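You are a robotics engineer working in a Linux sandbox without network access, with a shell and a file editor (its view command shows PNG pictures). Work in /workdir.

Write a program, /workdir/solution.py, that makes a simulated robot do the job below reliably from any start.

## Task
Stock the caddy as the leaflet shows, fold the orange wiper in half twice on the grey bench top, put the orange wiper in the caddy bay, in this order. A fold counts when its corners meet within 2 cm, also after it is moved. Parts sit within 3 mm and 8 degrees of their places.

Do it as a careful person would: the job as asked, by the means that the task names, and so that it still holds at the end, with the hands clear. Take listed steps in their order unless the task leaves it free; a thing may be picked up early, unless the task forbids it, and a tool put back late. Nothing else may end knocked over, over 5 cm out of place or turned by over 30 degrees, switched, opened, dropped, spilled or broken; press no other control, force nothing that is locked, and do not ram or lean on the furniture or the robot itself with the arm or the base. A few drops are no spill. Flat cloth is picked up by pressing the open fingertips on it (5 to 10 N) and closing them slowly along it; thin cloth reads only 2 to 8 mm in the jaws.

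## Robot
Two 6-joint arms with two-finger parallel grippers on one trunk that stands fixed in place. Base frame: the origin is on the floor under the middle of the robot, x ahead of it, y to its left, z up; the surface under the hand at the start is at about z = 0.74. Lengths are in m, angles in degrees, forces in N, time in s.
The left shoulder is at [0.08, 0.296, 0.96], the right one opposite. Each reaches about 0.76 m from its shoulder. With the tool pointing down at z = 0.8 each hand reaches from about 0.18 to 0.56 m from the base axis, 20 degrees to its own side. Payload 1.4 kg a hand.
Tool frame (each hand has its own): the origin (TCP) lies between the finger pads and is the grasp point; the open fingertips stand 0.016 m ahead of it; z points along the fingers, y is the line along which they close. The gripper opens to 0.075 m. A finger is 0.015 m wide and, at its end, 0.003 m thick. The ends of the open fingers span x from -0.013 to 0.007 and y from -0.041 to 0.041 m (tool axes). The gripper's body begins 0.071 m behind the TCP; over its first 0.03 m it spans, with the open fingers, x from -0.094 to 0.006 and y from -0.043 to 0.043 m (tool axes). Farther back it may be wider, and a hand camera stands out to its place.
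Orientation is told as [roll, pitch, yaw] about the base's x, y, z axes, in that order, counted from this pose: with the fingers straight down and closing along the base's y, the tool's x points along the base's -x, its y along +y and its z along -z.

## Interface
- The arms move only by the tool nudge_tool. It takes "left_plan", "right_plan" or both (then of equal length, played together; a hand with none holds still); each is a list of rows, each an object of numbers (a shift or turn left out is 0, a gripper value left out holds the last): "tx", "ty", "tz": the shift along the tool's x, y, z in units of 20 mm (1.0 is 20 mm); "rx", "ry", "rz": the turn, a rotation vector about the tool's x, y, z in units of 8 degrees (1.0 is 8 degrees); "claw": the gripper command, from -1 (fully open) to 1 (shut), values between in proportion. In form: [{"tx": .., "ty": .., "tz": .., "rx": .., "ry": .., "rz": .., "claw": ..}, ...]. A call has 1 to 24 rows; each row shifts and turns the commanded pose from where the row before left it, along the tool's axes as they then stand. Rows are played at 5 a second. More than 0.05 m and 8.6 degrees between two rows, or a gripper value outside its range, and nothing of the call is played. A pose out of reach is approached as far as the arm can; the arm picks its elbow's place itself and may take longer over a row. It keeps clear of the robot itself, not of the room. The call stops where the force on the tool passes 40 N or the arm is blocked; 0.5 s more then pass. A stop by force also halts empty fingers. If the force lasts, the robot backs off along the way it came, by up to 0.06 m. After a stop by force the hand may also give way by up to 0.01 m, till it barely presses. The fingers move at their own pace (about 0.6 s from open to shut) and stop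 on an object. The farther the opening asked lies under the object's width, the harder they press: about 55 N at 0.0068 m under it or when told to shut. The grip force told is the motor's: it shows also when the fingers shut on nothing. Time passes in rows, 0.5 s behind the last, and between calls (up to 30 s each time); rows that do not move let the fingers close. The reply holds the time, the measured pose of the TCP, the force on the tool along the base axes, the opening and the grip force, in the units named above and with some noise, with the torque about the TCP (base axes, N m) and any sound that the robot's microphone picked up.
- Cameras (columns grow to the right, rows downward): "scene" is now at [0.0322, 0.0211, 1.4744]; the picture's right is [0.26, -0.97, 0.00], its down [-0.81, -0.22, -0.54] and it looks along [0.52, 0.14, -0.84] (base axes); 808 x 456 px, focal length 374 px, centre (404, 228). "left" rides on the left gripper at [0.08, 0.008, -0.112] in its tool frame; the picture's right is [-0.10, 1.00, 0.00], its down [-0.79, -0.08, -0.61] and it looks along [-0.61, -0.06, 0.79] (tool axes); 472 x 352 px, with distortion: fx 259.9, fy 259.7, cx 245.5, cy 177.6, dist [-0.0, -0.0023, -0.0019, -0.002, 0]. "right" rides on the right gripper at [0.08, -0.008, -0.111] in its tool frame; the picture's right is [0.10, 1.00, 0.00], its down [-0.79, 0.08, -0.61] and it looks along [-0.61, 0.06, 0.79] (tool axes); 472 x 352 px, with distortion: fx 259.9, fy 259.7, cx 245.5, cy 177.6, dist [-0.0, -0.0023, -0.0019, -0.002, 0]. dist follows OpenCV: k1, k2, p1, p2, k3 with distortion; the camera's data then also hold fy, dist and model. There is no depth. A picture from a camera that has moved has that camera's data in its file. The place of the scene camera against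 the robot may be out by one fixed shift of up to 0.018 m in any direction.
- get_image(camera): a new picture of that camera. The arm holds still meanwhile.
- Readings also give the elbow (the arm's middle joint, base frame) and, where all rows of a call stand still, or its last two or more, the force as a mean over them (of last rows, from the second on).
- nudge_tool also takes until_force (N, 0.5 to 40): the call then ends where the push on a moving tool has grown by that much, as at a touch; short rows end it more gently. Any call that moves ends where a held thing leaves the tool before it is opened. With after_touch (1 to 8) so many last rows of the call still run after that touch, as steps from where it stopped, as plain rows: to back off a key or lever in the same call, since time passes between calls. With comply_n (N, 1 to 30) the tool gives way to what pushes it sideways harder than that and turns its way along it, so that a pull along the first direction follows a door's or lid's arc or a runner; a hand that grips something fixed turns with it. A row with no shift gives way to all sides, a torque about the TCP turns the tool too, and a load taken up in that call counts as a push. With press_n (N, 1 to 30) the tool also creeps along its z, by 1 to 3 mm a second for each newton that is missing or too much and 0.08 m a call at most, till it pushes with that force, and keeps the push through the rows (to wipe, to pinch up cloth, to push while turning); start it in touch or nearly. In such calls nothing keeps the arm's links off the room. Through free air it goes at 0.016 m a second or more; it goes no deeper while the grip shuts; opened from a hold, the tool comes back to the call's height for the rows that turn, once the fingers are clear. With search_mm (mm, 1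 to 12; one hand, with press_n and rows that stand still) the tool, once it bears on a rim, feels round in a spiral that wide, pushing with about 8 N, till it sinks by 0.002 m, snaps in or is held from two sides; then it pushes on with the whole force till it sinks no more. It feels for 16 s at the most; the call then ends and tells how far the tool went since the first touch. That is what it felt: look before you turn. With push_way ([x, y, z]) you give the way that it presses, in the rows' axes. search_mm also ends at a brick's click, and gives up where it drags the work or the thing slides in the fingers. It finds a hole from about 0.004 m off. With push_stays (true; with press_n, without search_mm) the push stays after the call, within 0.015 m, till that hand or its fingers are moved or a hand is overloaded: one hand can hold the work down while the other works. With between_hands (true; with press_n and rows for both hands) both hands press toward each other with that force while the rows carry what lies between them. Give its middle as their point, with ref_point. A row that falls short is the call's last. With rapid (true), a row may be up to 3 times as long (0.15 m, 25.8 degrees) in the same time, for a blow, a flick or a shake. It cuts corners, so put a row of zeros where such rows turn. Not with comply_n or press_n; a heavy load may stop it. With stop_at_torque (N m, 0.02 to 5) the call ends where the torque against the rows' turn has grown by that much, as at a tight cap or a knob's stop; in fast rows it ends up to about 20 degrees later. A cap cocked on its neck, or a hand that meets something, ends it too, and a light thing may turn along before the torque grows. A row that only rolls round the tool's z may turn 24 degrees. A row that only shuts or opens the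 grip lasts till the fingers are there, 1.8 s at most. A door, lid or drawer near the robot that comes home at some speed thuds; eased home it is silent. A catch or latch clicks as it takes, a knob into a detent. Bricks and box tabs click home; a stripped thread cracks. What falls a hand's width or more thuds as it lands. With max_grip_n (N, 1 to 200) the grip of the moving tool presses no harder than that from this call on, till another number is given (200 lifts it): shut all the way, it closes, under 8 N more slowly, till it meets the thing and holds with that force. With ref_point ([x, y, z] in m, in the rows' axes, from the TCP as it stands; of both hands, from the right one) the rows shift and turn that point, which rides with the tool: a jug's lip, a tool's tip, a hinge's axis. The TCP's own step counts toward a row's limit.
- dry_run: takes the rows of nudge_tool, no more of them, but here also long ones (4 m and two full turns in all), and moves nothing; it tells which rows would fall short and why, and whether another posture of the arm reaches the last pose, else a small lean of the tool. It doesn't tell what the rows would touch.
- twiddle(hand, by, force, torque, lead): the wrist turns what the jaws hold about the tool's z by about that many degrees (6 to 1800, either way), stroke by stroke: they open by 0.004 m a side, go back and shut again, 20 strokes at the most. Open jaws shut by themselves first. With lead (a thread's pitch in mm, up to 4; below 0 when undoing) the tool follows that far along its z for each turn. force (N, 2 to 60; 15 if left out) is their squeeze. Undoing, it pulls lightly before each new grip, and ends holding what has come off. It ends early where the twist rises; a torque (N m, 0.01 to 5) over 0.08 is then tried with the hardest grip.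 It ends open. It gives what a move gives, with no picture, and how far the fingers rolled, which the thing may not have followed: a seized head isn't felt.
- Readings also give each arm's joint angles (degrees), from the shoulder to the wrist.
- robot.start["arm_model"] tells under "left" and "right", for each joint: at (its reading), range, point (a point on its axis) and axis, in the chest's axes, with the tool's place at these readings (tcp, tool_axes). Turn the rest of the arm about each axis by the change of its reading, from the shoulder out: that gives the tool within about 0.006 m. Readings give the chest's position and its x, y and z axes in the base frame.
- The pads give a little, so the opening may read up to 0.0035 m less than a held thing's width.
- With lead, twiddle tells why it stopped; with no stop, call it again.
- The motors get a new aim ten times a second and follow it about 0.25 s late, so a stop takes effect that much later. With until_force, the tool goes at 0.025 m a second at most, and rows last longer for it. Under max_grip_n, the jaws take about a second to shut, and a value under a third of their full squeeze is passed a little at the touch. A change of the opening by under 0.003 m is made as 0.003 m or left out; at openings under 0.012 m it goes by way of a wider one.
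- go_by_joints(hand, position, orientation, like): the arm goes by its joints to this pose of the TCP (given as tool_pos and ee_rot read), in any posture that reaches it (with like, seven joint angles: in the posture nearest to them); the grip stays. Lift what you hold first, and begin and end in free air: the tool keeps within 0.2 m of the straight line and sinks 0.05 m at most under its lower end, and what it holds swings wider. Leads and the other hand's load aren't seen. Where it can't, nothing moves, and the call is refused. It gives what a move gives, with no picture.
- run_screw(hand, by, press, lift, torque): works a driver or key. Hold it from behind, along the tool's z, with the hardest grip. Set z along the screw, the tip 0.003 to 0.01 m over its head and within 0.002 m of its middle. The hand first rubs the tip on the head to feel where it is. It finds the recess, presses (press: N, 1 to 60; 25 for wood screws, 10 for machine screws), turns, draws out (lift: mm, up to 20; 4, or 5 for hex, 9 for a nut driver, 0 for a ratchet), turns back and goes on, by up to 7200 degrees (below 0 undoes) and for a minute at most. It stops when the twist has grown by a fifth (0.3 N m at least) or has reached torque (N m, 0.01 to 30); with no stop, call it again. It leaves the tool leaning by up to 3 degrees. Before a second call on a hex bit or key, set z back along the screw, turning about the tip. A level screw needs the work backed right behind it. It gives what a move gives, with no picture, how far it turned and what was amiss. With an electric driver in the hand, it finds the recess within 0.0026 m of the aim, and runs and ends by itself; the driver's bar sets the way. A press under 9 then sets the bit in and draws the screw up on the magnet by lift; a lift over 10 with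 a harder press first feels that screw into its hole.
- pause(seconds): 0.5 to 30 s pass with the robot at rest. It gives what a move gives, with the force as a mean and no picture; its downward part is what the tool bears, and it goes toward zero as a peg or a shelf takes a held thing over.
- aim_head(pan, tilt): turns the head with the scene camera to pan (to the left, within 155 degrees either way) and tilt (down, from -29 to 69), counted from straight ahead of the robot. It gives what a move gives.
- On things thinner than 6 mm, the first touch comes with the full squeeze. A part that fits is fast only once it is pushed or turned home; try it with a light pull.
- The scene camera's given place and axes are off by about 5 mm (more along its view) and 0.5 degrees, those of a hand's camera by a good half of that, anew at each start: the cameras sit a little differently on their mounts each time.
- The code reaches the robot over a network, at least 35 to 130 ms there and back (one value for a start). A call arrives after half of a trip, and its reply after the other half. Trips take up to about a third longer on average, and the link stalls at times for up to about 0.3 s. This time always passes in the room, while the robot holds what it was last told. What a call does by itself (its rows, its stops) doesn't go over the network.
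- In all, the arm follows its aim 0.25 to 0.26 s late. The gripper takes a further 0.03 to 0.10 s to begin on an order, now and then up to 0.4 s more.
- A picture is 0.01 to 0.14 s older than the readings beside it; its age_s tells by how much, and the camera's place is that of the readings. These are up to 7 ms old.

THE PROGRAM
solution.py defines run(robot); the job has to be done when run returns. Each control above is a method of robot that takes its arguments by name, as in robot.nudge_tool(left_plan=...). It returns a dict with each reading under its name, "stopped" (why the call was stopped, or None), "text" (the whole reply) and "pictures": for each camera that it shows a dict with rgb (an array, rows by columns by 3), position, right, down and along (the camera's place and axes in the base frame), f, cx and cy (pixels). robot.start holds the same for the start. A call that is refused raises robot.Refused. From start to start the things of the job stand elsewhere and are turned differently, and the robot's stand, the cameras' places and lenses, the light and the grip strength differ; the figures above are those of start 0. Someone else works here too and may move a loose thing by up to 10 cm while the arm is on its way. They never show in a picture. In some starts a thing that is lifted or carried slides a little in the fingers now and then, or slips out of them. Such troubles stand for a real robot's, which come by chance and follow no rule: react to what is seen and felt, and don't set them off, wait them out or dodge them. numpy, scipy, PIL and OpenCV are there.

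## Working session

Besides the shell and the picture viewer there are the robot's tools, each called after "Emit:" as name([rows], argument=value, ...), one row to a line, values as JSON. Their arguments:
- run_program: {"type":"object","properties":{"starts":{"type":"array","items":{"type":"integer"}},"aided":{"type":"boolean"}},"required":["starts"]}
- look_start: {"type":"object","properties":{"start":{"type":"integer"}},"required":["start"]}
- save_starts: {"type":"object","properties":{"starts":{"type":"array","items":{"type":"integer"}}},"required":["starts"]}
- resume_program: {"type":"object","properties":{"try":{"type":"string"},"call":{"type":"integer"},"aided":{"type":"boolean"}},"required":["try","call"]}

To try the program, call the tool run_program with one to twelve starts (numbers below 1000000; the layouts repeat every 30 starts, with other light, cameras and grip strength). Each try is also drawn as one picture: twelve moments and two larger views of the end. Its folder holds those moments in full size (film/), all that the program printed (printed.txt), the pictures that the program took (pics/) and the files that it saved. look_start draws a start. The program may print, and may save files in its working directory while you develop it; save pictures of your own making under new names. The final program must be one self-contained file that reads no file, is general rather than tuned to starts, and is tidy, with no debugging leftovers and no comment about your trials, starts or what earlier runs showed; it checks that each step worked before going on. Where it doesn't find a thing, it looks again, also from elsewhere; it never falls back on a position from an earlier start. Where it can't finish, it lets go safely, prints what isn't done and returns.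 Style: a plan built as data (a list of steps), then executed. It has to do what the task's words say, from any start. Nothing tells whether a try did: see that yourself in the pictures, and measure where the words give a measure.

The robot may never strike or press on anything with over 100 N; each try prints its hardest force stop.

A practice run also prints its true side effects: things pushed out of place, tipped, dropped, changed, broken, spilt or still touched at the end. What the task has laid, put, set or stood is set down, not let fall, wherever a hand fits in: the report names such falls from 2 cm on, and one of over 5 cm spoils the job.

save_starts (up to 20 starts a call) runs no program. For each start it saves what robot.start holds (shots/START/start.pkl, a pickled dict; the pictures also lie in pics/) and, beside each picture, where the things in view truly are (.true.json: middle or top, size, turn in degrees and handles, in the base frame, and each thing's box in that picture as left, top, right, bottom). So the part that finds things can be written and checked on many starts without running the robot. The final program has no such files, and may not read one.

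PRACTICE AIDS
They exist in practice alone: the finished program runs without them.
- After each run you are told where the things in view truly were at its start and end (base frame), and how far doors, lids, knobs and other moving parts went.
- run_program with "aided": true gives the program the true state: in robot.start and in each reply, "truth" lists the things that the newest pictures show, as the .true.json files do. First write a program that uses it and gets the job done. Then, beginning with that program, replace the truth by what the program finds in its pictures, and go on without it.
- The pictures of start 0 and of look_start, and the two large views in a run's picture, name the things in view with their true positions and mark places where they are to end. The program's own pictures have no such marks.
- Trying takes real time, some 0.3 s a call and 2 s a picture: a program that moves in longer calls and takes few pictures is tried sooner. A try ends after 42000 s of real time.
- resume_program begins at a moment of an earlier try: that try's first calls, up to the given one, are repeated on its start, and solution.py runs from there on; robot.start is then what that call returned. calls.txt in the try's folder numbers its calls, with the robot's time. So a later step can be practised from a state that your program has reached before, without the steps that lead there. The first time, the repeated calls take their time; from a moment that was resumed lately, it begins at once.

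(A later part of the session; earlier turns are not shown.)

View /workdir/view/v.png

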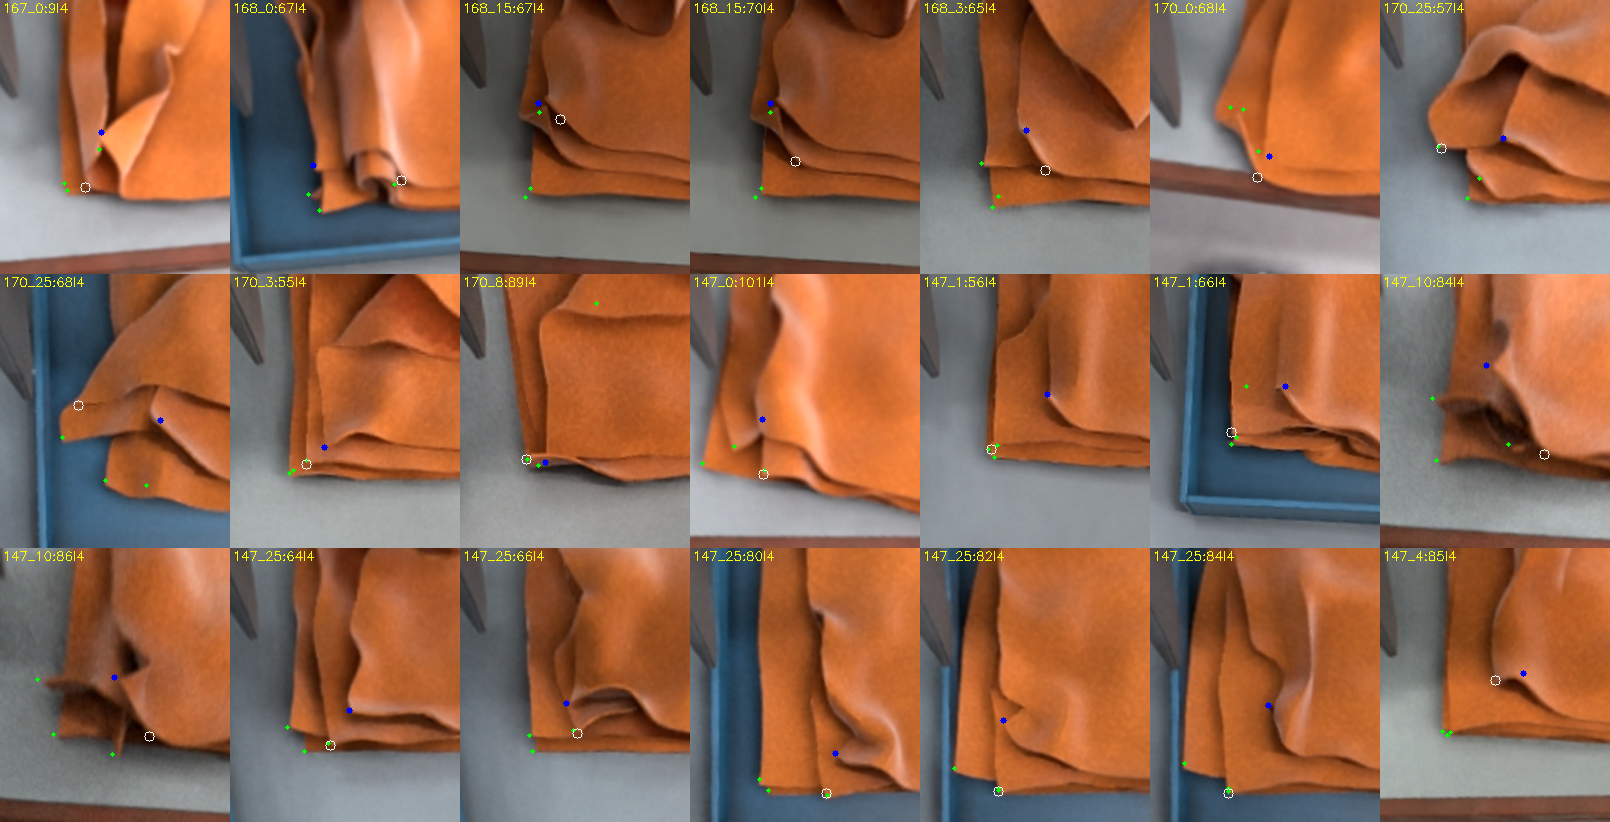

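```bash
cd /workdir/dev; cat > a10.py <<'E'
from a7 import *
for i in it: i['t']=(i['top']-i['corner'])@i['ways'].T; i['shade']=i['shade'].astype(np.float32); i['true']=max(np.linalg.norm(i['top']-p) for p in i['others'])
from functools import lru_cache
@lru_cache(None)
def kern(a,S0,S1,B):
    r,c=np.mgrid[-10:11,-10:11]; a=np.radians(a); n,t=r*np.cos(a)+c*np.sin(a),c*np.cos(a)-r*np.sin(a)
    f=lambda s:(lambda k:k/(k*n).sum())(n*np.exp(-0.5*(n/s)**2-0.5*(t/S1)**2))
    return (f(S0)-B*f(2*S0)).astype(np.float32)
def runs(g,BEND,B2,DEC):
    r=g.T.copy()
    for c in reversed(range(len(r)-1)):
        a=r[c+1]*DEC; b=a.copy(); np.maximum(b[1:],a[:-1]-BEND,b[1:]); np.maximum(b[:-1],a[1:]-BEND,b[:-1]); np.maximum(b[2:],a[:-2]-B2,b[2:]); np.maximum(b[:-2],a[2:]-B2,b[:-2]); r[c]+=b
    return r.T
def new(i,STEP=0.006,RIM=0.08,D=0.0,BEND=0.1,B2=0.5,TH=0.6,S0=1.1,S1=3.0,B=1,RD=3.5,A=60,DEC=1.0,MAXD=0.06,full=False):
    cloth,hidden,depth,shade=i['cloth'],i['hidden'],i['depth'],i['shade']
    diag=OFF.sum(-1)-OFF[cloth].sum(-1).min()
    scores=D*np.minimum(diag,MAXD)/0.00075
    for turned in (np.asarray,np.transpose):
        key=(S0,S1,B,A)
        if i.get(turned.__name__,[0])[0]!=key: i[turned.__name__]=key,np.max([cv2.filter2D(turned(shade).copy(),-1,kern(a,S0,S1,B)) for a in np.linspace(-A,A,5)],0)
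        sharp=np.clip(i[turned.__name__][1]/STEP,0,1)-TH
        gains=np.select([turned(hidden),turned(depth)>RD,turned(depth)>0],[0,sharp,RIM-0.02*(turned(depth)-1)],-1)
        scores=scores+turned(runs(gains,BEND,B2,DEC))
    return OFF[cloth][scores[cloth].argmax()]
def err(i,a): return min(np.linalg.norm(a-p) for p in (i['t'],i['a'],(i['a']+i['t'])/2))
S={4:[i for i in it if i['kind']==4],2:[i for i in it if i['kind']==2][::3]}
def loss(k,kinds):
    es=[np.array([err(i,new(i,**k)) for i in S[n]]) for n in kinds]; return round(np.mean([np.minimum(e,0.02).mean() for e in es])*1e3,2),[int((e>0.008).sum()) for e in es]
if __name__=='__main__':
    kinds=eval(sys.argv[1])
    k=dict(STEP=0.006,RIM=0.08,D=0.0,BEND=0.1,B2=0.5,TH=0.6,S0=1.1,S1=3.0,B=1,RD=3.5,A=60,DEC=1.0,MAXD=0.06); k.update(eval(sys.argv[2]))
    G=dict(STEP=[0.004,0.006,0.008,0.011,0.015],TH=[0.5,0.6,0.7,0.8,0.9],D=[-0.1,-0.05,0,0.05,0.1,0.2],DEC=[0.95,0.97,0.985,1],RIM=[-0.1,0,0.08,0.15,0.25],BEND=[0,0.05,0.1,0.2,0.4],B2=[0.25,0.5,1,2],S1=[2,3,4.5],S0=[0.8,1.1,1.5],B=[0.6,0.8,1,1.2],A=[20,40,60],RD=[2.5,3.5,4.5],MAXD=[0.02,0.04,0.06])
    best=loss(k,kinds); print(best)
    for r in range(2):
        for n,vs in G.items():
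            for v in vs:
                if v!=k[n]:
                    l=loss({**k,n:v},kinds)
                    if l[0]<best[0]-0.02: best=l; k[n]=v
        print(best,k,flush=True)
E
export OMP_NUM_THREADS=1; (timeout 300 python3 a10.py '[4]' 'dict(TH=0.8,D=0.1,DEC=0.985,RIM=0)' > /tmp/a4.txt &  timeout 300 python3 a10.py '[2,4]' '{}' > /tmp/a2.txt; wait); cat /tmp/a4.txt /tmp/a2.txt
```

```text
(np.float64(8.69), [32])
(np.float64(5.81), [23]) {'STEP': 0.011, 'RIM': 0.08, 'D': 0, 'BEND': 0.2, 'B2': 0.5, 'TH': 0.7, 'S0': 0.8, 'S1': 3.0, 'B': 1.2, 'RD': 3.5, 'A': 40, 'DEC': 0.985, 'MAXD': 0.06}
(np.float64(5.29), [20]) {'STEP': 0.015, 'RIM': 0.15, 'D': 0, 'BEND': 0.1, 'B2': 0.5, 'TH': 0.6, 'S0': 0.8, 'S1': 3.0, 'B': 1.2, 'RD': 3.5, 'A': 40, 'DEC': 0.985, 'MAXD': 0.06}
(np.float64(9.14), [39, 48])
(np.float64(5.17), [26, 17]) {'STEP': 0.015, 'RIM': 0.15, 'D': 0.0, 'BEND': 0.05, 'B2': 0.5, 'TH': 0.7, 'S0': 1.1, 'S1': 2, 'B': 1, 'RD': 3.5, 'A': 40, 'DEC': 0.985, 'MAXD': 0.06}
(np.float64(4.98), [24, 18]) {'STEP': 0.015, 'RIM': 0.15, 'D': 0.0, 'BEND': 0.05, 'B2': 0.5, 'TH': 0.7, 'S0': 0.8, 'S1': 2, 'B': 1, 'RD': 3.5, 'A': 40, 'DEC': 0.985, 'MAXD': 0.06}
```

```bash
cd /workdir/dev; cat > a11.py <<'E'
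from a10 import *
import random
S[2]=[i for i in it if i['kind']==2][::2]
k={'STEP': 0.015, 'RIM': 0.15, 'D': 0.0, 'BEND': 0.05, 'B2': 5, 'TH': 0.7, 'S0': 0.8, 'S1': 2, 'B': 1, 'RD': 3.5, 'A': 40, 'DEC': 0.985}
sg=dict(STEP=0.002,RIM=0.03,D=0.02,BEND=0.03,TH=0.04,DEC=0.005,S1=0.4,S0=0.1,B=0.1,A=6)
import time; t0=time.time(); random.seed(int(sys.argv[1])); best=loss(k,[2,4]); print(best)
while time.time()-t0<100:
    c=dict(k)
    for n in random.sample(list(sg),3): c[n]=round(c[n]+random.gauss(0,sg[n]),4)
    l=loss(c,[2,4])
    if l[0]<best[0]: best,k=l,c
print(best,k)
E
export OMP_NUM_THREADS=1; (python3 a11.py 1 > /tmp/a4.txt &  python3 a11.py 2 > /tmp/a2.txt; wait); cat /tmp/a4.txt /tmp/a2.txt
```

```text
(np.float64(4.53), [27, 18])
(np.float64(4.48), [26, 20]) {'STEP': 0.0135, 'RIM': 0.15, 'D': 0.0, 'BEND': 0.0656, 'B2': 5, 'TH': 0.7, 'S0': 0.8, 'S1': 2, 'B': 1.0537, 'RD': 3.5, 'A': 40, 'DEC': 0.985}
(np.float64(4.53), [27, 18])
(np.float64(4.53), [27, 18]) {'STEP': 0.015, 'RIM': 0.15, 'D': 0.0, 'BEND': 0.05, 'B2': 5, 'TH': 0.7, 'S0': 0.8, 'S1': 2, 'B': 1, 'RD': 3.5, 'A': 40, 'DEC': 0.985}
```

```bash
cd /workdir/dev; cat > a12.py <<'E'
from a10 import *
k={'STEP': 0.015, 'RIM': 0.15, 'D': 0.0, 'BEND': 0.05, 'B2': 5, 'TH': 0.7, 'S0': 0.8, 'S1': 2, 'B': 1, 'RD': 3.5, 'A': 40, 'DEC': 0.985}
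t=np.array([new(i,**k) for i in it]); K=np.array([i['kind'] for i in it]); e=np.array([err(i,a) for i,a in zip(it,t)]); true=np.array([i['true'] for i in it])
est=[]
for a,i in zip(t,it):
    c=i['cloth']; tips=[OFF[c][(OFF[c]@s).argmin()] for s in ([1,0.45],[0.45,1])]; est.append(max(np.linalg.norm(p-a) for p in tips))
est=np.array(est)
print([(int((e[K==n]>0.008).sum()),round(1e3*np.median(e[K==n]),1)) for n in (2,4)],'acc good/bad',[[(int(((est<th)&(true<0.02)&(K==n)).sum()),int(((est<th)&(true>0.02)&(K==n)).sum())) for th in (0.012,0.016)] for n in (2,4)],[int(((true<0.02)&(K==n)).sum()) for n in (2,4)])
for n in (2,4): print(np.round(1e3*np.median([a-i['t'] for a,i in zip(t,it) if i['kind']==n],0),1))
bad=[(i,a) for i,a,x,y in zip(it,t,est,true) if x<0.015 and y>0.02]
for i,a in bad:
    if i['kind']==4: print(i['R'],i['n'],[np.round(1e3*(p-i['others'][0])).astype(int).tolist() for p in i['others'][1:]+[i['top']]])
sheet(bad[::-1][:32],8)
E
python3 a12.py
```

```text
[(75, np.float64(2.5)), (18, np.float64(2.4))] acc good/bad [[(148, 47), (177, 54)], [(6, 15), (12, 19)]] [210, 14]
[ 1.  -0.5]
[ 0.8 -0.6]
158_start0 9 [[8, -4, 2], [13, 10, 10], [2, 7, 18]]
167_start0 9 [[3, 1, 0], [3, -16, 30], [10, -17, 29]]
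170_start10 59 [[2, -2, -7], [-13, 14, -4], [-16, 24, 2]]
170_start2 72 [[-6, 11, 4], [-8, 26, 2], [-8, 26, 12]]
170_start22 121 [[-17, 21, 0], [-11, -3, 5], [-18, 23, 4]]
170_start22 132 [[-6, 20, 1], [-8, 18, 3], [-3, 31, 6]]
170_start25 119 [[8, 3, 9], [-6, -6, 9], [-6, -12, 13]]
170_start25 130 [[11, 8, 3], [-6, 9, 6], [-8, 8, 14]]
170_start3 66 [[-5, 20, 4], [-7, 22, 5], [3, 21, 5]]
170_start8 89 [[3, -4, -14], [63, -45, -10], [1, -7, -9]]
147_start1 56 [[-4, -3, 2], [1, -4, 3], [17, -25, 16]]
147_start1 66 [[23, -6, 6], [-2, -3, 13], [12, -22, 27]]
147_start10 98 [[-7, 4, 1], [16, -10, 3], [-8, -16, 11]]
147_start10 100 [[-7, 5, 1], [13, -1, 4], [-27, -8, 0]]
147_start10 102 [[-8, 4, 2], [12, -2, 3], [-10, -14, 20]]
147_start6 79 [[0, 3, 2], [-11, -12, 0], [-8, -9, 16]]
147_start6 89 [[-2, 17, -6], [-19, 12, -6], [-11, 11, 18]]
```

View /workdir/view/v.png

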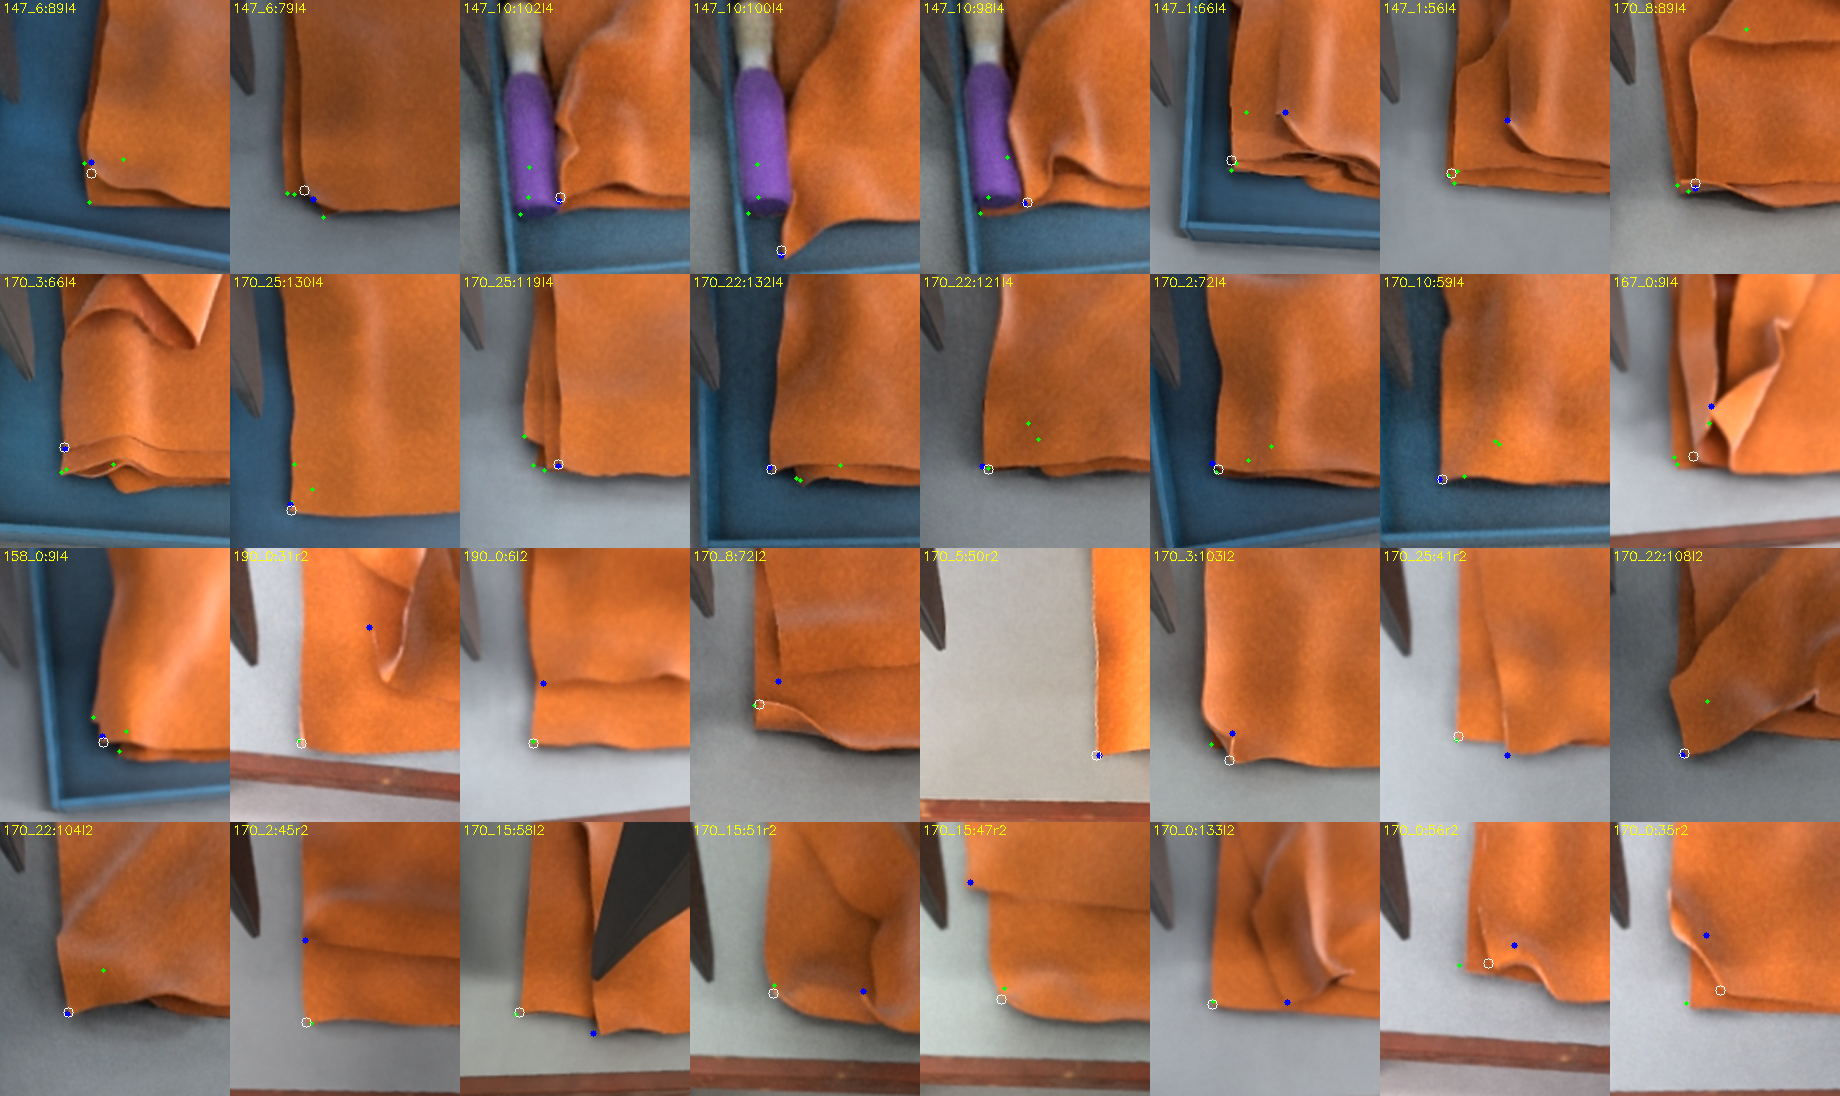

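```bash
cd /workdir/dev; cat > a13.py <<'E'
from a10 import *
import random,time
for i in it:
    for turned in (np.asarray,np.transpose):
        s=turned(i['shade']).copy()
        i['o'+turned.__name__]=np.max([cv2.filter2D(s,-1,kern(a,0.8,2,1)) for a in (-40,-20,0,20,40)],0)
        slope=ndimage.gaussian_filter(s,(1.1,3),order=(1,0)); i['s'+turned.__name__]=slope-ndimage.median_filter(slope,(9,1))
    c=i['cloth']; i['tips']=[OFF[c][(OFF[c]@s).argmin()] for s in ([1,0.45],[0.45,1])]
def new(i,STEP=0.015,FAINT=0.01,RIM=0.12,D0=0.0,BEND=0.08,TH=0.65,DEC=0.99,CAP=1.0):
    cloth,hidden,depth=i['cloth'],i['hidden'],i['depth']
    scores=-D0*np.cumsum(cloth,1)
    for turned in (np.asarray,np.transpose):
        sharp=np.maximum(np.clip(i['o'+turned.__name__]/STEP,0,1),np.clip(i['s'+turned.__name__]/FAINT,0,CAP))-TH
        gains=np.select([turned(hidden),turned(depth)>3.5,turned(depth)>0],[0,sharp,RIM-0.02*(turned(depth)-1)],-1)
        scores=scores+turned(runs(gains,BEND,5,DEC))
    return OFF[cloth][scores[cloth].argmax()]
K=np.array([i['kind'] for i in it]); true=np.array([i['true'] for i in it])
def loss(k):
    t=[new(i,**k) for i in it]; e=np.array([err(i,a) for i,a in zip(it,t)]); est=np.array([max(np.linalg.norm(p-a) for p in i['tips']) for i,a in zip(it,t)])
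    return round(1e3*(0.6*np.minimum(e[K==2],0.02).mean()+0.4*np.minimum(e[K==4],0.02).mean()),2),[int((e[K==n]>0.008).sum()) for n in (2,4)],[(int(((est<.016)&(true<0.02)&(K==n)).sum()),int(((est<.016)&(true>0.02)&(K==n)).sum())) for n in (2,4)]
if __name__=='__main__':
    k=dict(STEP=0.015,FAINT=0.01,RIM=0.12,D0=0.0,BEND=0.08,TH=0.65,DEC=0.99,CAP=[1,0.9][int(sys.argv[1])%2])
    sg=dict(STEP=0.002,FAINT=0.002,RIM=0.03,D0=0.03,BEND=0.03,TH=0.04,DEC=0.005,CAP=0.05)
    t0=time.time(); random.seed(int(sys.argv[1])); best=loss(k); print(best)
    while time.time()-t0<130:
        c=dict(k)
        for n in random.sample(list(sg),2): c[n]=round(c[n]+random.gauss(0,sg[n]),4)
        l=loss(c)
        if l[0]<best[0]: best,k=l,c
    print(best,k)
E
export OMP_NUM_THREADS=1; (python3 a13.py 1 > /tmp/a4.txt &  python3 a13.py 2 > /tmp/a2.txt; wait); cat /tmp/a4.txt /tmp/a2.txt; cat dbg.py
```

```text
(np.float64(4.71), [47, 23], [(177, 27), (12, 21)])
(np.float64(4.38), [43, 19], [(174, 30), (12, 20)]) {'STEP': 0.0201, 'FAINT': 0.0071, 'RIM': 0.1309, 'D0': -0.0053, 'BEND': 0.0763, 'TH': 0.65, 'DEC': 0.9899, 'CAP': 0.8711}
(np.float64(4.9), [50, 25], [(177, 27), (12, 23)])
(np.float64(4.53), [44, 22], [(174, 27), (12, 20)]) {'STEP': 0.0167, 'FAINT': 0.0095, 'RIM': 0.1189, 'D0': 0.0, 'BEND': 0.0937, 'TH': 0.653, 'DEC': 0.9924, 'CAP': 0.9103}
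# ---- dev only
import pickle as _pk, time as _time, os as _os
np.set_printoptions(precision=4, suppress=True, linewidth=200)
class _D: n=0; t0=_time.time(); truth={}; calls=0; time=0; on=True; last=None; tag=''
def dbg(*a):
    if _D.on: print(f'[{_time.time()-_D.t0:.0f}s c{_D.calls} t{_D.time}]',*a,file=open('log.txt','a'))
    else: print(*a)
def dbg_move(rig,hand,reply,options):
    arm=rig.arms[hand]
    print(f'c{_D.calls} t{reply["time"]}',hand,'at',arm.point,'off',np.round((arm.read[:3,3]-pose_at(hand,arm.aim)[:3,3])*1e3,1),np.round(arm.angles-arm.aim,2),'F',arm.force,'open',arm.opening,options,reply['stopped'],
          [l for l in reply['text'].split('\n') if not l.startswith(('left_','right_','time:','chest','head pan')) and 'joints allow' not in l],file=open('moves.txt','a'))
def dbg_view(rig,camera,view):
    view.n=_D.n; d=dict(vars(view)); d['rgb']=np.clip(np.round(view.rgb),0,255).astype(np.uint8)
    view.n=_D.n
    _pk.dump(dict(view=d,cam=camera,truth=_D.truth,calls=_D.calls),open(f'v{_D.n:03d}_{camera}.pkl','wb')); _D.n+=1
def dbg_save(name,**k):
    if _D.on: _pk.dump(k,open(f's{_D.n:03d}_{name}.pkl','wb'))
def dbg_img(name,im):
    if _D.on: cv2.imwrite(f'i{_D.n:03d}_{name}.png',np.clip(im,0,255).astype(np.uint8)[...,::-1])
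class Rec:
    def __init__(s,r):
        s._r=r; s.start=r.start; s.Refused=r.Refused; s._t(r.start)
    def _t(s,rep):
        _D.last=rep; _D.time=rep.get('time',_D.time)
        _D.truth={**_D.truth,**{t['name']:t for t in rep.get('truth') or []}}
    def __getattr__(s,n):
        def f(**k):
            rep=getattr(s._r,n)(**k); _D.calls+=1; s._t(rep); return rep
        return f
def load_view(f):
    d=_pk.load(open(f,'rb')); v=View.__new__(View); v.arms_in_view=[]; vars(v).update(d['view']); v.rgb=v.rgb.astype(np.float32); v.truth=d['truth']; v.cam=d['cam']; v.calls=d['calls']; v.n=f[-14:]
    if int(f.split('/')[-2].split('_')[0])<=136 and v.tool is not None: v.pose=shifted(v.pose,-0.001*UP); v.tool=shifted(v.tool,-0.001*UP)
    return v
def start_sig(robot):
    p=robot.start['pictures']; return tuple(np.round(np.r_[p['scene']['position'],robot.start['head pan, tilt']],3).tolist())
def dev_setup(robot,park=True):
    rig=Rig(robot); sig=start_sig(robot) if {'left','scene'}<=set(robot.start.get('pictures',{})) else None
    if park:
        rig.swing({h:park_pose(h) for h in SIDE}); rig.take(robot.aim_head(pan=0,tilt=57))
    if sig in _CAL or (sig is None and _USE):
        c=_CAL[sig or _USE]
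        for h,a in rig.arms.items(): a.errors,a.camera_error=map(np.array,c['arms'][h])
        rig.scene_error=np.array(c['scene']); caddy=np.array(c['caddy'])
    else:
        view=rig.look('scene'); seen=find_caddy(view)
        caddy=calibrate(rig,find_room(view,rig.arms))
        rig.scene_error=fit_scene_camera(view,caddy,seen)
    dbg_save('cal',sig=sig,caddy=caddy,arms={h:(a.errors,a.camera_error) for h,a in rig.arms.items()},scene=rig.scene_error)
    _D.caddy=caddy
    return rig,caddy
def mine(points): return np.array(points)
def W(tag=''):
    if 'orange wiper' not in _D.truth: return
    w=_D.truth['orange wiper']; c=mine(w['own_corners']); tag=='_' or dbg('wiper',tag,np.round(c,3).tolist(),w['lies_open'],w['top_z'],'sides',np.round(np.linalg.norm(c-np.roll(c,1,0),axis=1),3)); return c
def dev_room(caddy,arms=None):
    cx,cy=caddy[:2,3]
    lx,ly=_D.truth['leaflet']['centre'][:2] if 'leaflet' in _D.truth else (cx+0.35,cy-0.08)
    return Room(arms or {h:Arm(h) for h in SIDE},caddy,cx-0.19,cy+0.385,pose_of([lx,ly,BENCH_Z])@turn_about_z(_D.truth['leaflet']['yaw']+90 if 'leaflet' in _D.truth else 0)@small_motion([-0.097,0,0,0,np.radians(LEAFLET_LEAN),0]),{**{k:Part(k,at_height(carry(caddy,k.socket),BAY_Z)) for k in KINDS},**{k.name:Part(k,at_height(_D.truth[k.name]['centre'],BENCH_Z)) for k in KINDS if k.name in _D.truth}})
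def FE(tag):
    c=W(tag)
    if c is None: return
    d=lambda i,j:np.linalg.norm(c[i]-c[j]); dbg(tag,'fold1 err',np.round(min([d(0,1),d(2,3)],[d(0,3),d(1,2)],key=max),4),'all',round(max(d(i,j) for i in range(4) for j in range(i)),4))
def survey(rig,tag):
    o=Outline(rig.look('scene')); dbg('#',tag,round(o.area,4)); dbg('tips',[(np.round(c.point[:2],3).tolist(),round(c.angle),c.lengths.tolist(),round(float(c.blunt),3)) for c in o.corners]); FE('# '+tag); return o
def SE(tag):
    c=W(tag)
    if c is None: return
    pairs=min([(0,1),(3,2)],[(0,3),(1,2)],key=lambda ps:max(np.linalg.norm(c[i]-c[j]) for i,j in ps))
    u=unit(at_height(c[list(pairs[0])].mean(0)-c[list(pairs[1])].mean(0),0)); u*=np.sign(u[0]); w=np.cross(u,UP)
    dbg('strip errors (along, out)',[(np.round(c[i,:2],3).tolist(),np.round(1e3*np.array([(c[i]-c[j])@u,(c[i]-c[j])@w,c[i,2]-c[j,2]])).tolist()) for i,j in pairs])

def true_of(room,kind):
    t=_D.truth.get(kind.name); c=_D.truth.get('care caddy')
    if not t or not c: return None
    M=getattr(_D,'M',None)
    if M is None: M=_D.M=_D.caddy@np.linalg.inv(caddy_pose(*c['centre'][:2],c['yaw']+90))
    return carry(M,t['centre']),t['tilt']
def dbg_part(tag,view,room,part,*a):
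    t=true_of(room,part.kind)
    dbg(tag,getattr(view,'n',''),part.kind.name,np.round(a,2),*(() if t is None else ('err',np.round(1e3*(part.middle-t[0]),1),'tilt',round(part.tilt,1),t[1])))

def dbg_sink(tag,rig,room,seat):
    a=rig.arms['left']; p=room.held.moved(a.pose); t=true_of(room,seat.kind); fw=unit(np.cross(UP,a.pose[:3,1]))*-1; R=np.array([fw,np.cross(UP,fw),UP])
    dbg(tag,seat.kind.name[:6],'est',np.round(1e3*R@(p.foot-seat.foot),1),*(() if t is None else ('true',np.round(1e3*R@(t[0]-seat.kind.seat(_D.caddy).middle),1),'tilt',t[1])),'F',np.round(R@a.force,1),'lean',round(np.degrees(np.arccos(-a.pose[2,2]))))
def order_corners(c):
    """ids of the true corners: L1 L2 R2 R1, from the flat cloth"""
    near=np.argsort(c[:,0])[:2]; far=np.argsort(c[:,0])[2:]; nl,nr=sorted(near,key=lambda k:-c[k,1]); fl,fr=sorted(far,key=lambda k:-c[k,1]); _D.ids=[fl,nl,nr,fr]
def fmt(p): return '('+','.join(f'{1e3*x:.0f}' for x in p)+')'
def ST(tag):
    c=W('_')
    if c is None or not hasattr(_D,'ids'): return
    c=c[_D.ids]
    if np.linalg.norm(c[0]-c[3])>0.2: dbg('ST',tag,'L',fmt(c[1]-c[0]),'R',fmt(c[2]-c[3]))
    else: dbg('ST',tag,*[fmt(p) for p in c[1:]-c[0]],'all',round(1e3*pdist(c).max()))
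def dbg_plies(hem,z,tops,shifts,worst,room):
    c=W('_'); n=_D.n-len(tops)
    if c is None or not hasattr(_D,'ids'): dbg('PLIES',n,round(1e3*worst),{h:fmt(s[:2]) for h,s in shifts.items()}); return
    c=c[_D.ids]; T={'left':c[1],'right':c[2]} if len(tops)==2 else {'left':c[3]}; L={'left':c[0],'right':c[3]}
    dbg('PLIES',n,'worst',round(1e3*worst),*[f'{h[0]}: shift {fmt(shifts[h][:2])} toperr {fmt((tops[h]-T[h])[:2])} lowerr {fmt((room.lowest[h]-L[h])[:2])}' for h in tops]); ST('look')
    dbg_save('plies',hem={h:at_height(p,z) for h,p in hem.corners.items()},lower=L,top=T,all=c,z=z,views={h:n+k for k,h in enumerate(tops)})
def dbg_apart(room,outline,top,tip):
    c=W('_'); n=_D.n-1; low=room.lowest.get('left'); hem=Hem.near(outline)
    if c is None or not hasattr(_D,'ids'): dbg('APART',n,'tip',fmt((tip-top)[:2]),'low',low is not None and fmt((low-top)[:2])); return
    c=c[_D.ids]; dbg('APART',n,'tip',fmt((tip-top)[:2]),'low',low is not None and fmt((low-top)[:2]),'toperr',fmt((top-c[3])[:2]),'true',*[fmt(p) for p in c[:3]-c[3]],'all',round(1e3*pdist(c).max()))
    dbg_save('stack',view=n,all=c,corner=hem.corners['left'],ways=np.array([hem.inward,hem.along]),top=top,tip=tip,low=low)
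def dbg_behind(view,places):
    c=W('_'); dbg('BEHIND',view.n,round(float(view.sample(view.project(places), wiper_cover(view)).mean()),2),'' if c is None or not hasattr(_D,'ids') else np.round(1e3*(c[_D.ids,2]-BENCH_Z)))
def dbg_flat():
    c=W('flat')
    if c is not None: order_corners(c)
def dbg_survey(o):
    dbg('#',_D.tag,round(o.area,4),'view',_D.n-1); FE('# '+_D.tag)
    if _D.tag!='spread': ST(_D.tag)
def dbg_trouble(e):
    import traceback
    dbg('TROUBLE',_D.tag,e)
    if not isinstance(e,Trouble): dbg('CRASH',traceback.format_exc())
_TAGS={'spread the wiper out':'spread','fold the wiper in half':'fold1','bring the corners together':'align','fold the wiper in half again':'fold2','put the wiper into the bay':'stow'}
class TimeUp(Exception): pass
def dbg_step(step,rig,room):
    _D.tag=_TAGS.get(step.name,step.name.replace('put the ','').replace(' into its socket','').replace(' ','_'))
    if _D.time>getattr(_D,'until',1e9) and (_D.tag=='spread' or _D.time>_D.until+250): raise TimeUp()
def dbg_result(step,room,ok):
    dbg('RESULT',room.goes[-1].replace(' ','') if _D.tag=='spread' and room.goes else _D.tag,ok)
```

```bash
cd /workdir/dev; cat ed.py; cat src/00_head.py | sed -n 1,50p; grep -n "class Rig" -A75 src/10_arm.py; sed -n 1,60p src/40_room.py
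```

```text
def sub(f,a,b,n=1):
    f='src/'+f if '/' not in f else f
    s=open(f).read(); assert a in s,(f,a); open(f,'w').write(s.replace(a,b) if n==0 else s.replace(a,b,n))
def between(f,a,b,new):
    f='src/'+f if '/' not in f else f
    s=open(f).read(); i=s.index(a); j=s.index(b,i) if b else len(s); open(f,'w').write(s[:i]+new+s[j:])
W,H,S,F,R,ST,SV='60_wiper.py','62_handling.py','64_spreading.py','66_folding.py','90_run.py','50_stocking.py','45_survey.py'
"""Stock the press care caddy, fold the orange wiper twice and lay it in the caddy's bay.

Lengths are in metres and angles in degrees unless a name says otherwise. A pose is a
4 x 4 matrix in the base frame. The arms' readings are some degrees off, so the program
first fits their errors to pictures of the caddy's deck and then works in corrected poses.
"""

from collections import Counter
from collections.abc import Callable
from contextlib import suppress
from dataclasses import dataclass, field, replace
from functools import cached_property, lru_cache, partial
from itertools import permutations, product, repeat

import cv2
import numpy as np
from scipy import ndimage
from scipy.optimize import least_squares
from scipy.spatial.distance import cdist, pdist
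from scipy.spatial.transform import Rotation

BENCH_Z, HEAD_TILT = 0.74, 57
UP = np.array([0.0, 0.0, 1.0])


class Trouble(Exception):
    """A step could not be done."""


# ---------------------------------------------------------------- poses


def pose_of(point, axes=np.eye(3)):
    pose = np.eye(4)
    pose[:3, :3], pose[:3, 3] = axes, point
    return pose


def small_motion(six):
    """The pose given by a shift and a rotation vector in radians."""
    return pose_of(six[:3], Rotation.from_rotvec(six[3:6]).as_matrix())


def turn_about_z(angle):
    return small_motion([0, 0, 0, 0, 0, np.radians(angle)])


def six_of(pose):
    return np.r_[pose[:3, 3], Rotation.from_matrix(pose[:3, :3]).as_rotvec()]

204:class Rig:
205-    """The robot, moved and read in corrected poses."""
206-
207-    def __init__(self, robot):
208-        self.robot = robot
209-        self.arms = {hand: Arm(hand) for hand in SIDE}
210-        self.scene_error = np.eye(4)
211-        self.take(robot.start)
212-        for arm in self.arms.values():
213-            arm.rebase(arm.lag)
214-
215-    def take(self, reply, ways=None):
216-        for hand, arm in self.arms.items():
217-            arm.take(reply, (ways or {}).get(hand, ()))
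218-        return reply
219-
220-    def play(self, ways, openings=None, forces=None, rest=0, touching=False, **options):
221-        """Take hands through equally many poses as read; tells why it stopped, if it did.
222-
223-        openings and forces hold, for some of the hands, one value for each pose. The next move
224-        makes up for what a hand has fallen short by, unless it presses or may be touching something.
225-        """
226-        openings, forces = openings or {}, forces or {}
227-        steps = {hand: list(self.arms[hand].steps(way, forces.get(hand, [None] * len(way)))) for hand, way in ways.items()}
228-        plans, lasts = {hand: [] for hand in ways}, [self.arms[hand].command for hand in ways]
229-        for index, commands in enumerate(zip(*([command for _, _, command in each] for each in steps.values()))):
230-            for hand, last, poses in zip(ways, lasts, spread(lasts, commands, 0.049, 8.5)):
231-                jaws = {"claw": claw_for(openings[hand][index])} if hand in openings else {}
232-                plans[hand] += [{**row_between(*pair), **jaws} for pair in zip([last] + poses, poses)]
233-            lasts = commands
234-        before = {hand: self.arms[hand].angles for hand in ways}
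235-        total = len(next(iter(plans.values()))) + rest
236-        for part in np.array_split(np.arange(total), -(-total // 24)):
237-            rows = {f"{hand}_plan": [(plan + [{}] * rest)[k] for k in part] for hand, plan in plans.items()}
238-            reply = self.robot.nudge_tool(**rows, **options)
239-            stopped = reply["stopped"] or ("out of reach" if "out of reach" in reply["text"] else None)
240-            if stopped:
241-                break
242-        self.take(reply, {hand: [aim for aim, _, _ in each] for hand, each in steps.items() if not stopped})
243-        for hand, each in steps.items():
244-            arm = self.arms[hand]
245-            arm.aim, arm.lag, arm.command = each[-1]
246-            dbg_move(self, hand, reply, options)  #dbg
247-            if stopped:
248-                arm.rebase(np.zeros(6))
249-            elif hand not in forces and not touching:
250-                moved = (np.abs(arm.angles - before[hand]) > 0.1) & (np.abs(arm.lag) >= FRICTION)
251-                lag = np.clip(joints_at(hand, arm.command) - arm.angles, -1.6 * FRICTION, 1.6 * FRICTION)
252-                arm.rebase(lag + 0.25 * moved * (np.sign(arm.lag) * FRICTION - lag))
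253-        return stopped
254-
255-    def glide(self, ways, step=0.038, jaws=None, **options):
256-        """Take hands through equally many poses as read, in steps of a length; jaws tells their openings."""
257-        fine = {hand: [pose_at(hand, self.arms[hand].aim)] for hand in ways}
258-        for goals in zip(*ways.values()):
259-            for hand, poses in zip(ways, spread([each[-1] for each in fine.values()], goals, step, min(7.0, 400 * step))):
260-                fine[hand] += poses
261-        openings = {hand: [opening] * len(fine[hand]) for hand, opening in (jaws or {}).items()}
262-        return self.play({hand: poses[1:] for hand, poses in fine.items()}, openings, **options)
263-
264-    def move(self, ways, **options):
265-        return self.glide({hand: [self.arms[hand].as_read(pose) for pose in way] for hand, way in ways.items()},
266-                          **options)
267-
268-    def shift(self, shifts, **options):
269-        return self.move({hand: [shifted(self.arms[hand].pose, by)] for hand, by in shifts.items()}, **options)
270-
271-    def settle(self, poses, within=0.001, tries=3, **options):
272-        """Move hands to poses, and again where they have come to rest beside them."""
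273-        for _ in range(tries):
274-            off = {hand: [pose] for hand, pose in poses.items()
275-                   if (np.array(gap(self.arms[hand].pose, pose)) > (within, 0.7)).any()}
276-            if off:
277-                halves = {hand: [blend(self.arms[hand].pose, way[0], 0.6)] + way for hand, way in off.items()}
278-                self.move(halves, **options)
279-
# ---------------------------------------------------------------- keeping clear

# Balls along an arm: shares of shoulder, elbow and the two wrist points, and the radius.
ARM_BALLS = np.array([(0, 1 - s, s, 0, 0.045) for s in np.linspace(0, 1.06, 6)] + [(0, 0, 0.3, 0.7, 0.042)])
WRIST_MOTOR = 0.055, 0.03
TRUNK = (-0.3, -0.44, 0.825), (0.166, 0.44, 0.94)
# The leaflet's frame stands in the middle of its lower edge and leans back with it.
LEAFLET_LEAN, LEAFLET_BOX = 35.0, ((0, -0.215, -0.02), (0.3, 0.215, 0.33))
TWEAKS = np.array(list(product(range(-70, 71, 10), range(-70, 71, 10), (-30, 0, 30))), float)


def other(hand):
    return "left" if hand == "right" else "right"


def box_distance(points, low, high):
    outside = np.maximum(np.subtract(low, points), points - high)
    return np.linalg.norm(np.maximum(outside, 0), axis=-1) + np.minimum(outside.max(-1), 0)


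def arm_balls(hand, points, axes, opening):
    """Middles and radii of balls that fill hand and arm at these tool points and axes."""
    balls = hand_balls(hand, opening)
    joints = arm_points(hand, solve_arm(hand, points, axes)[0])
    root, _, first, second = np.moveaxis(joints, -2, 0)
    motor = second + WRIST_MOTOR[0] * unit(np.cross(second - first, np.cross(UP, root - arm_root(hand))))
    middles = [points[..., None, :] + balls[:, :3] @ np.swapaxes(axes, -1, -2), ARM_BALLS[:, :4] @ joints, motor[..., None, :]]
    return np.concatenate(middles, -2), np.r_[balls[:, 3], ARM_BALLS[:, 4], WRIST_MOTOR[1]]


def balls_at(hand, pose, opening=0.04):
    return arm_balls(hand, pose[:3, 3], pose[:3, :3], opening)


def balls_apart(balls, others):
    """The least gap between an arm in many postures and the other one, with the berth that the robot keeps."""
    (middles, radii), (other_middles, other_radii) = balls, others
    berth = np.select([radii > 0.04, radii > 0.025], [0.02, 0.008])
    gaps = (cdist(middles.reshape(-1, 3), other_middles) - other_radii - berth).min(1)
    return (gaps.reshape(middles.shape[:-1]) - radii - berth).min(-1)


@dataclass
class Room:
    """The arms, and what stands on and around the bench."""

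    arms: dict
    caddy: np.ndarray
    front: float
    wall: float
    leaflet: np.ndarray
    parts: dict = field(default_factory=dict)
    held: Part = None
    last_hold: np.ndarray = field(default_factory=lambda: at_height(arm_root(PART_HAND) + 0.15 * level(0), BENCH_Z))
    just_surveyed: bool = True
    wiper: "Outline" = None
    goes: list = field(default_factory=list)
    trailed: float = None
    lowest: dict = field(default_factory=dict)
```

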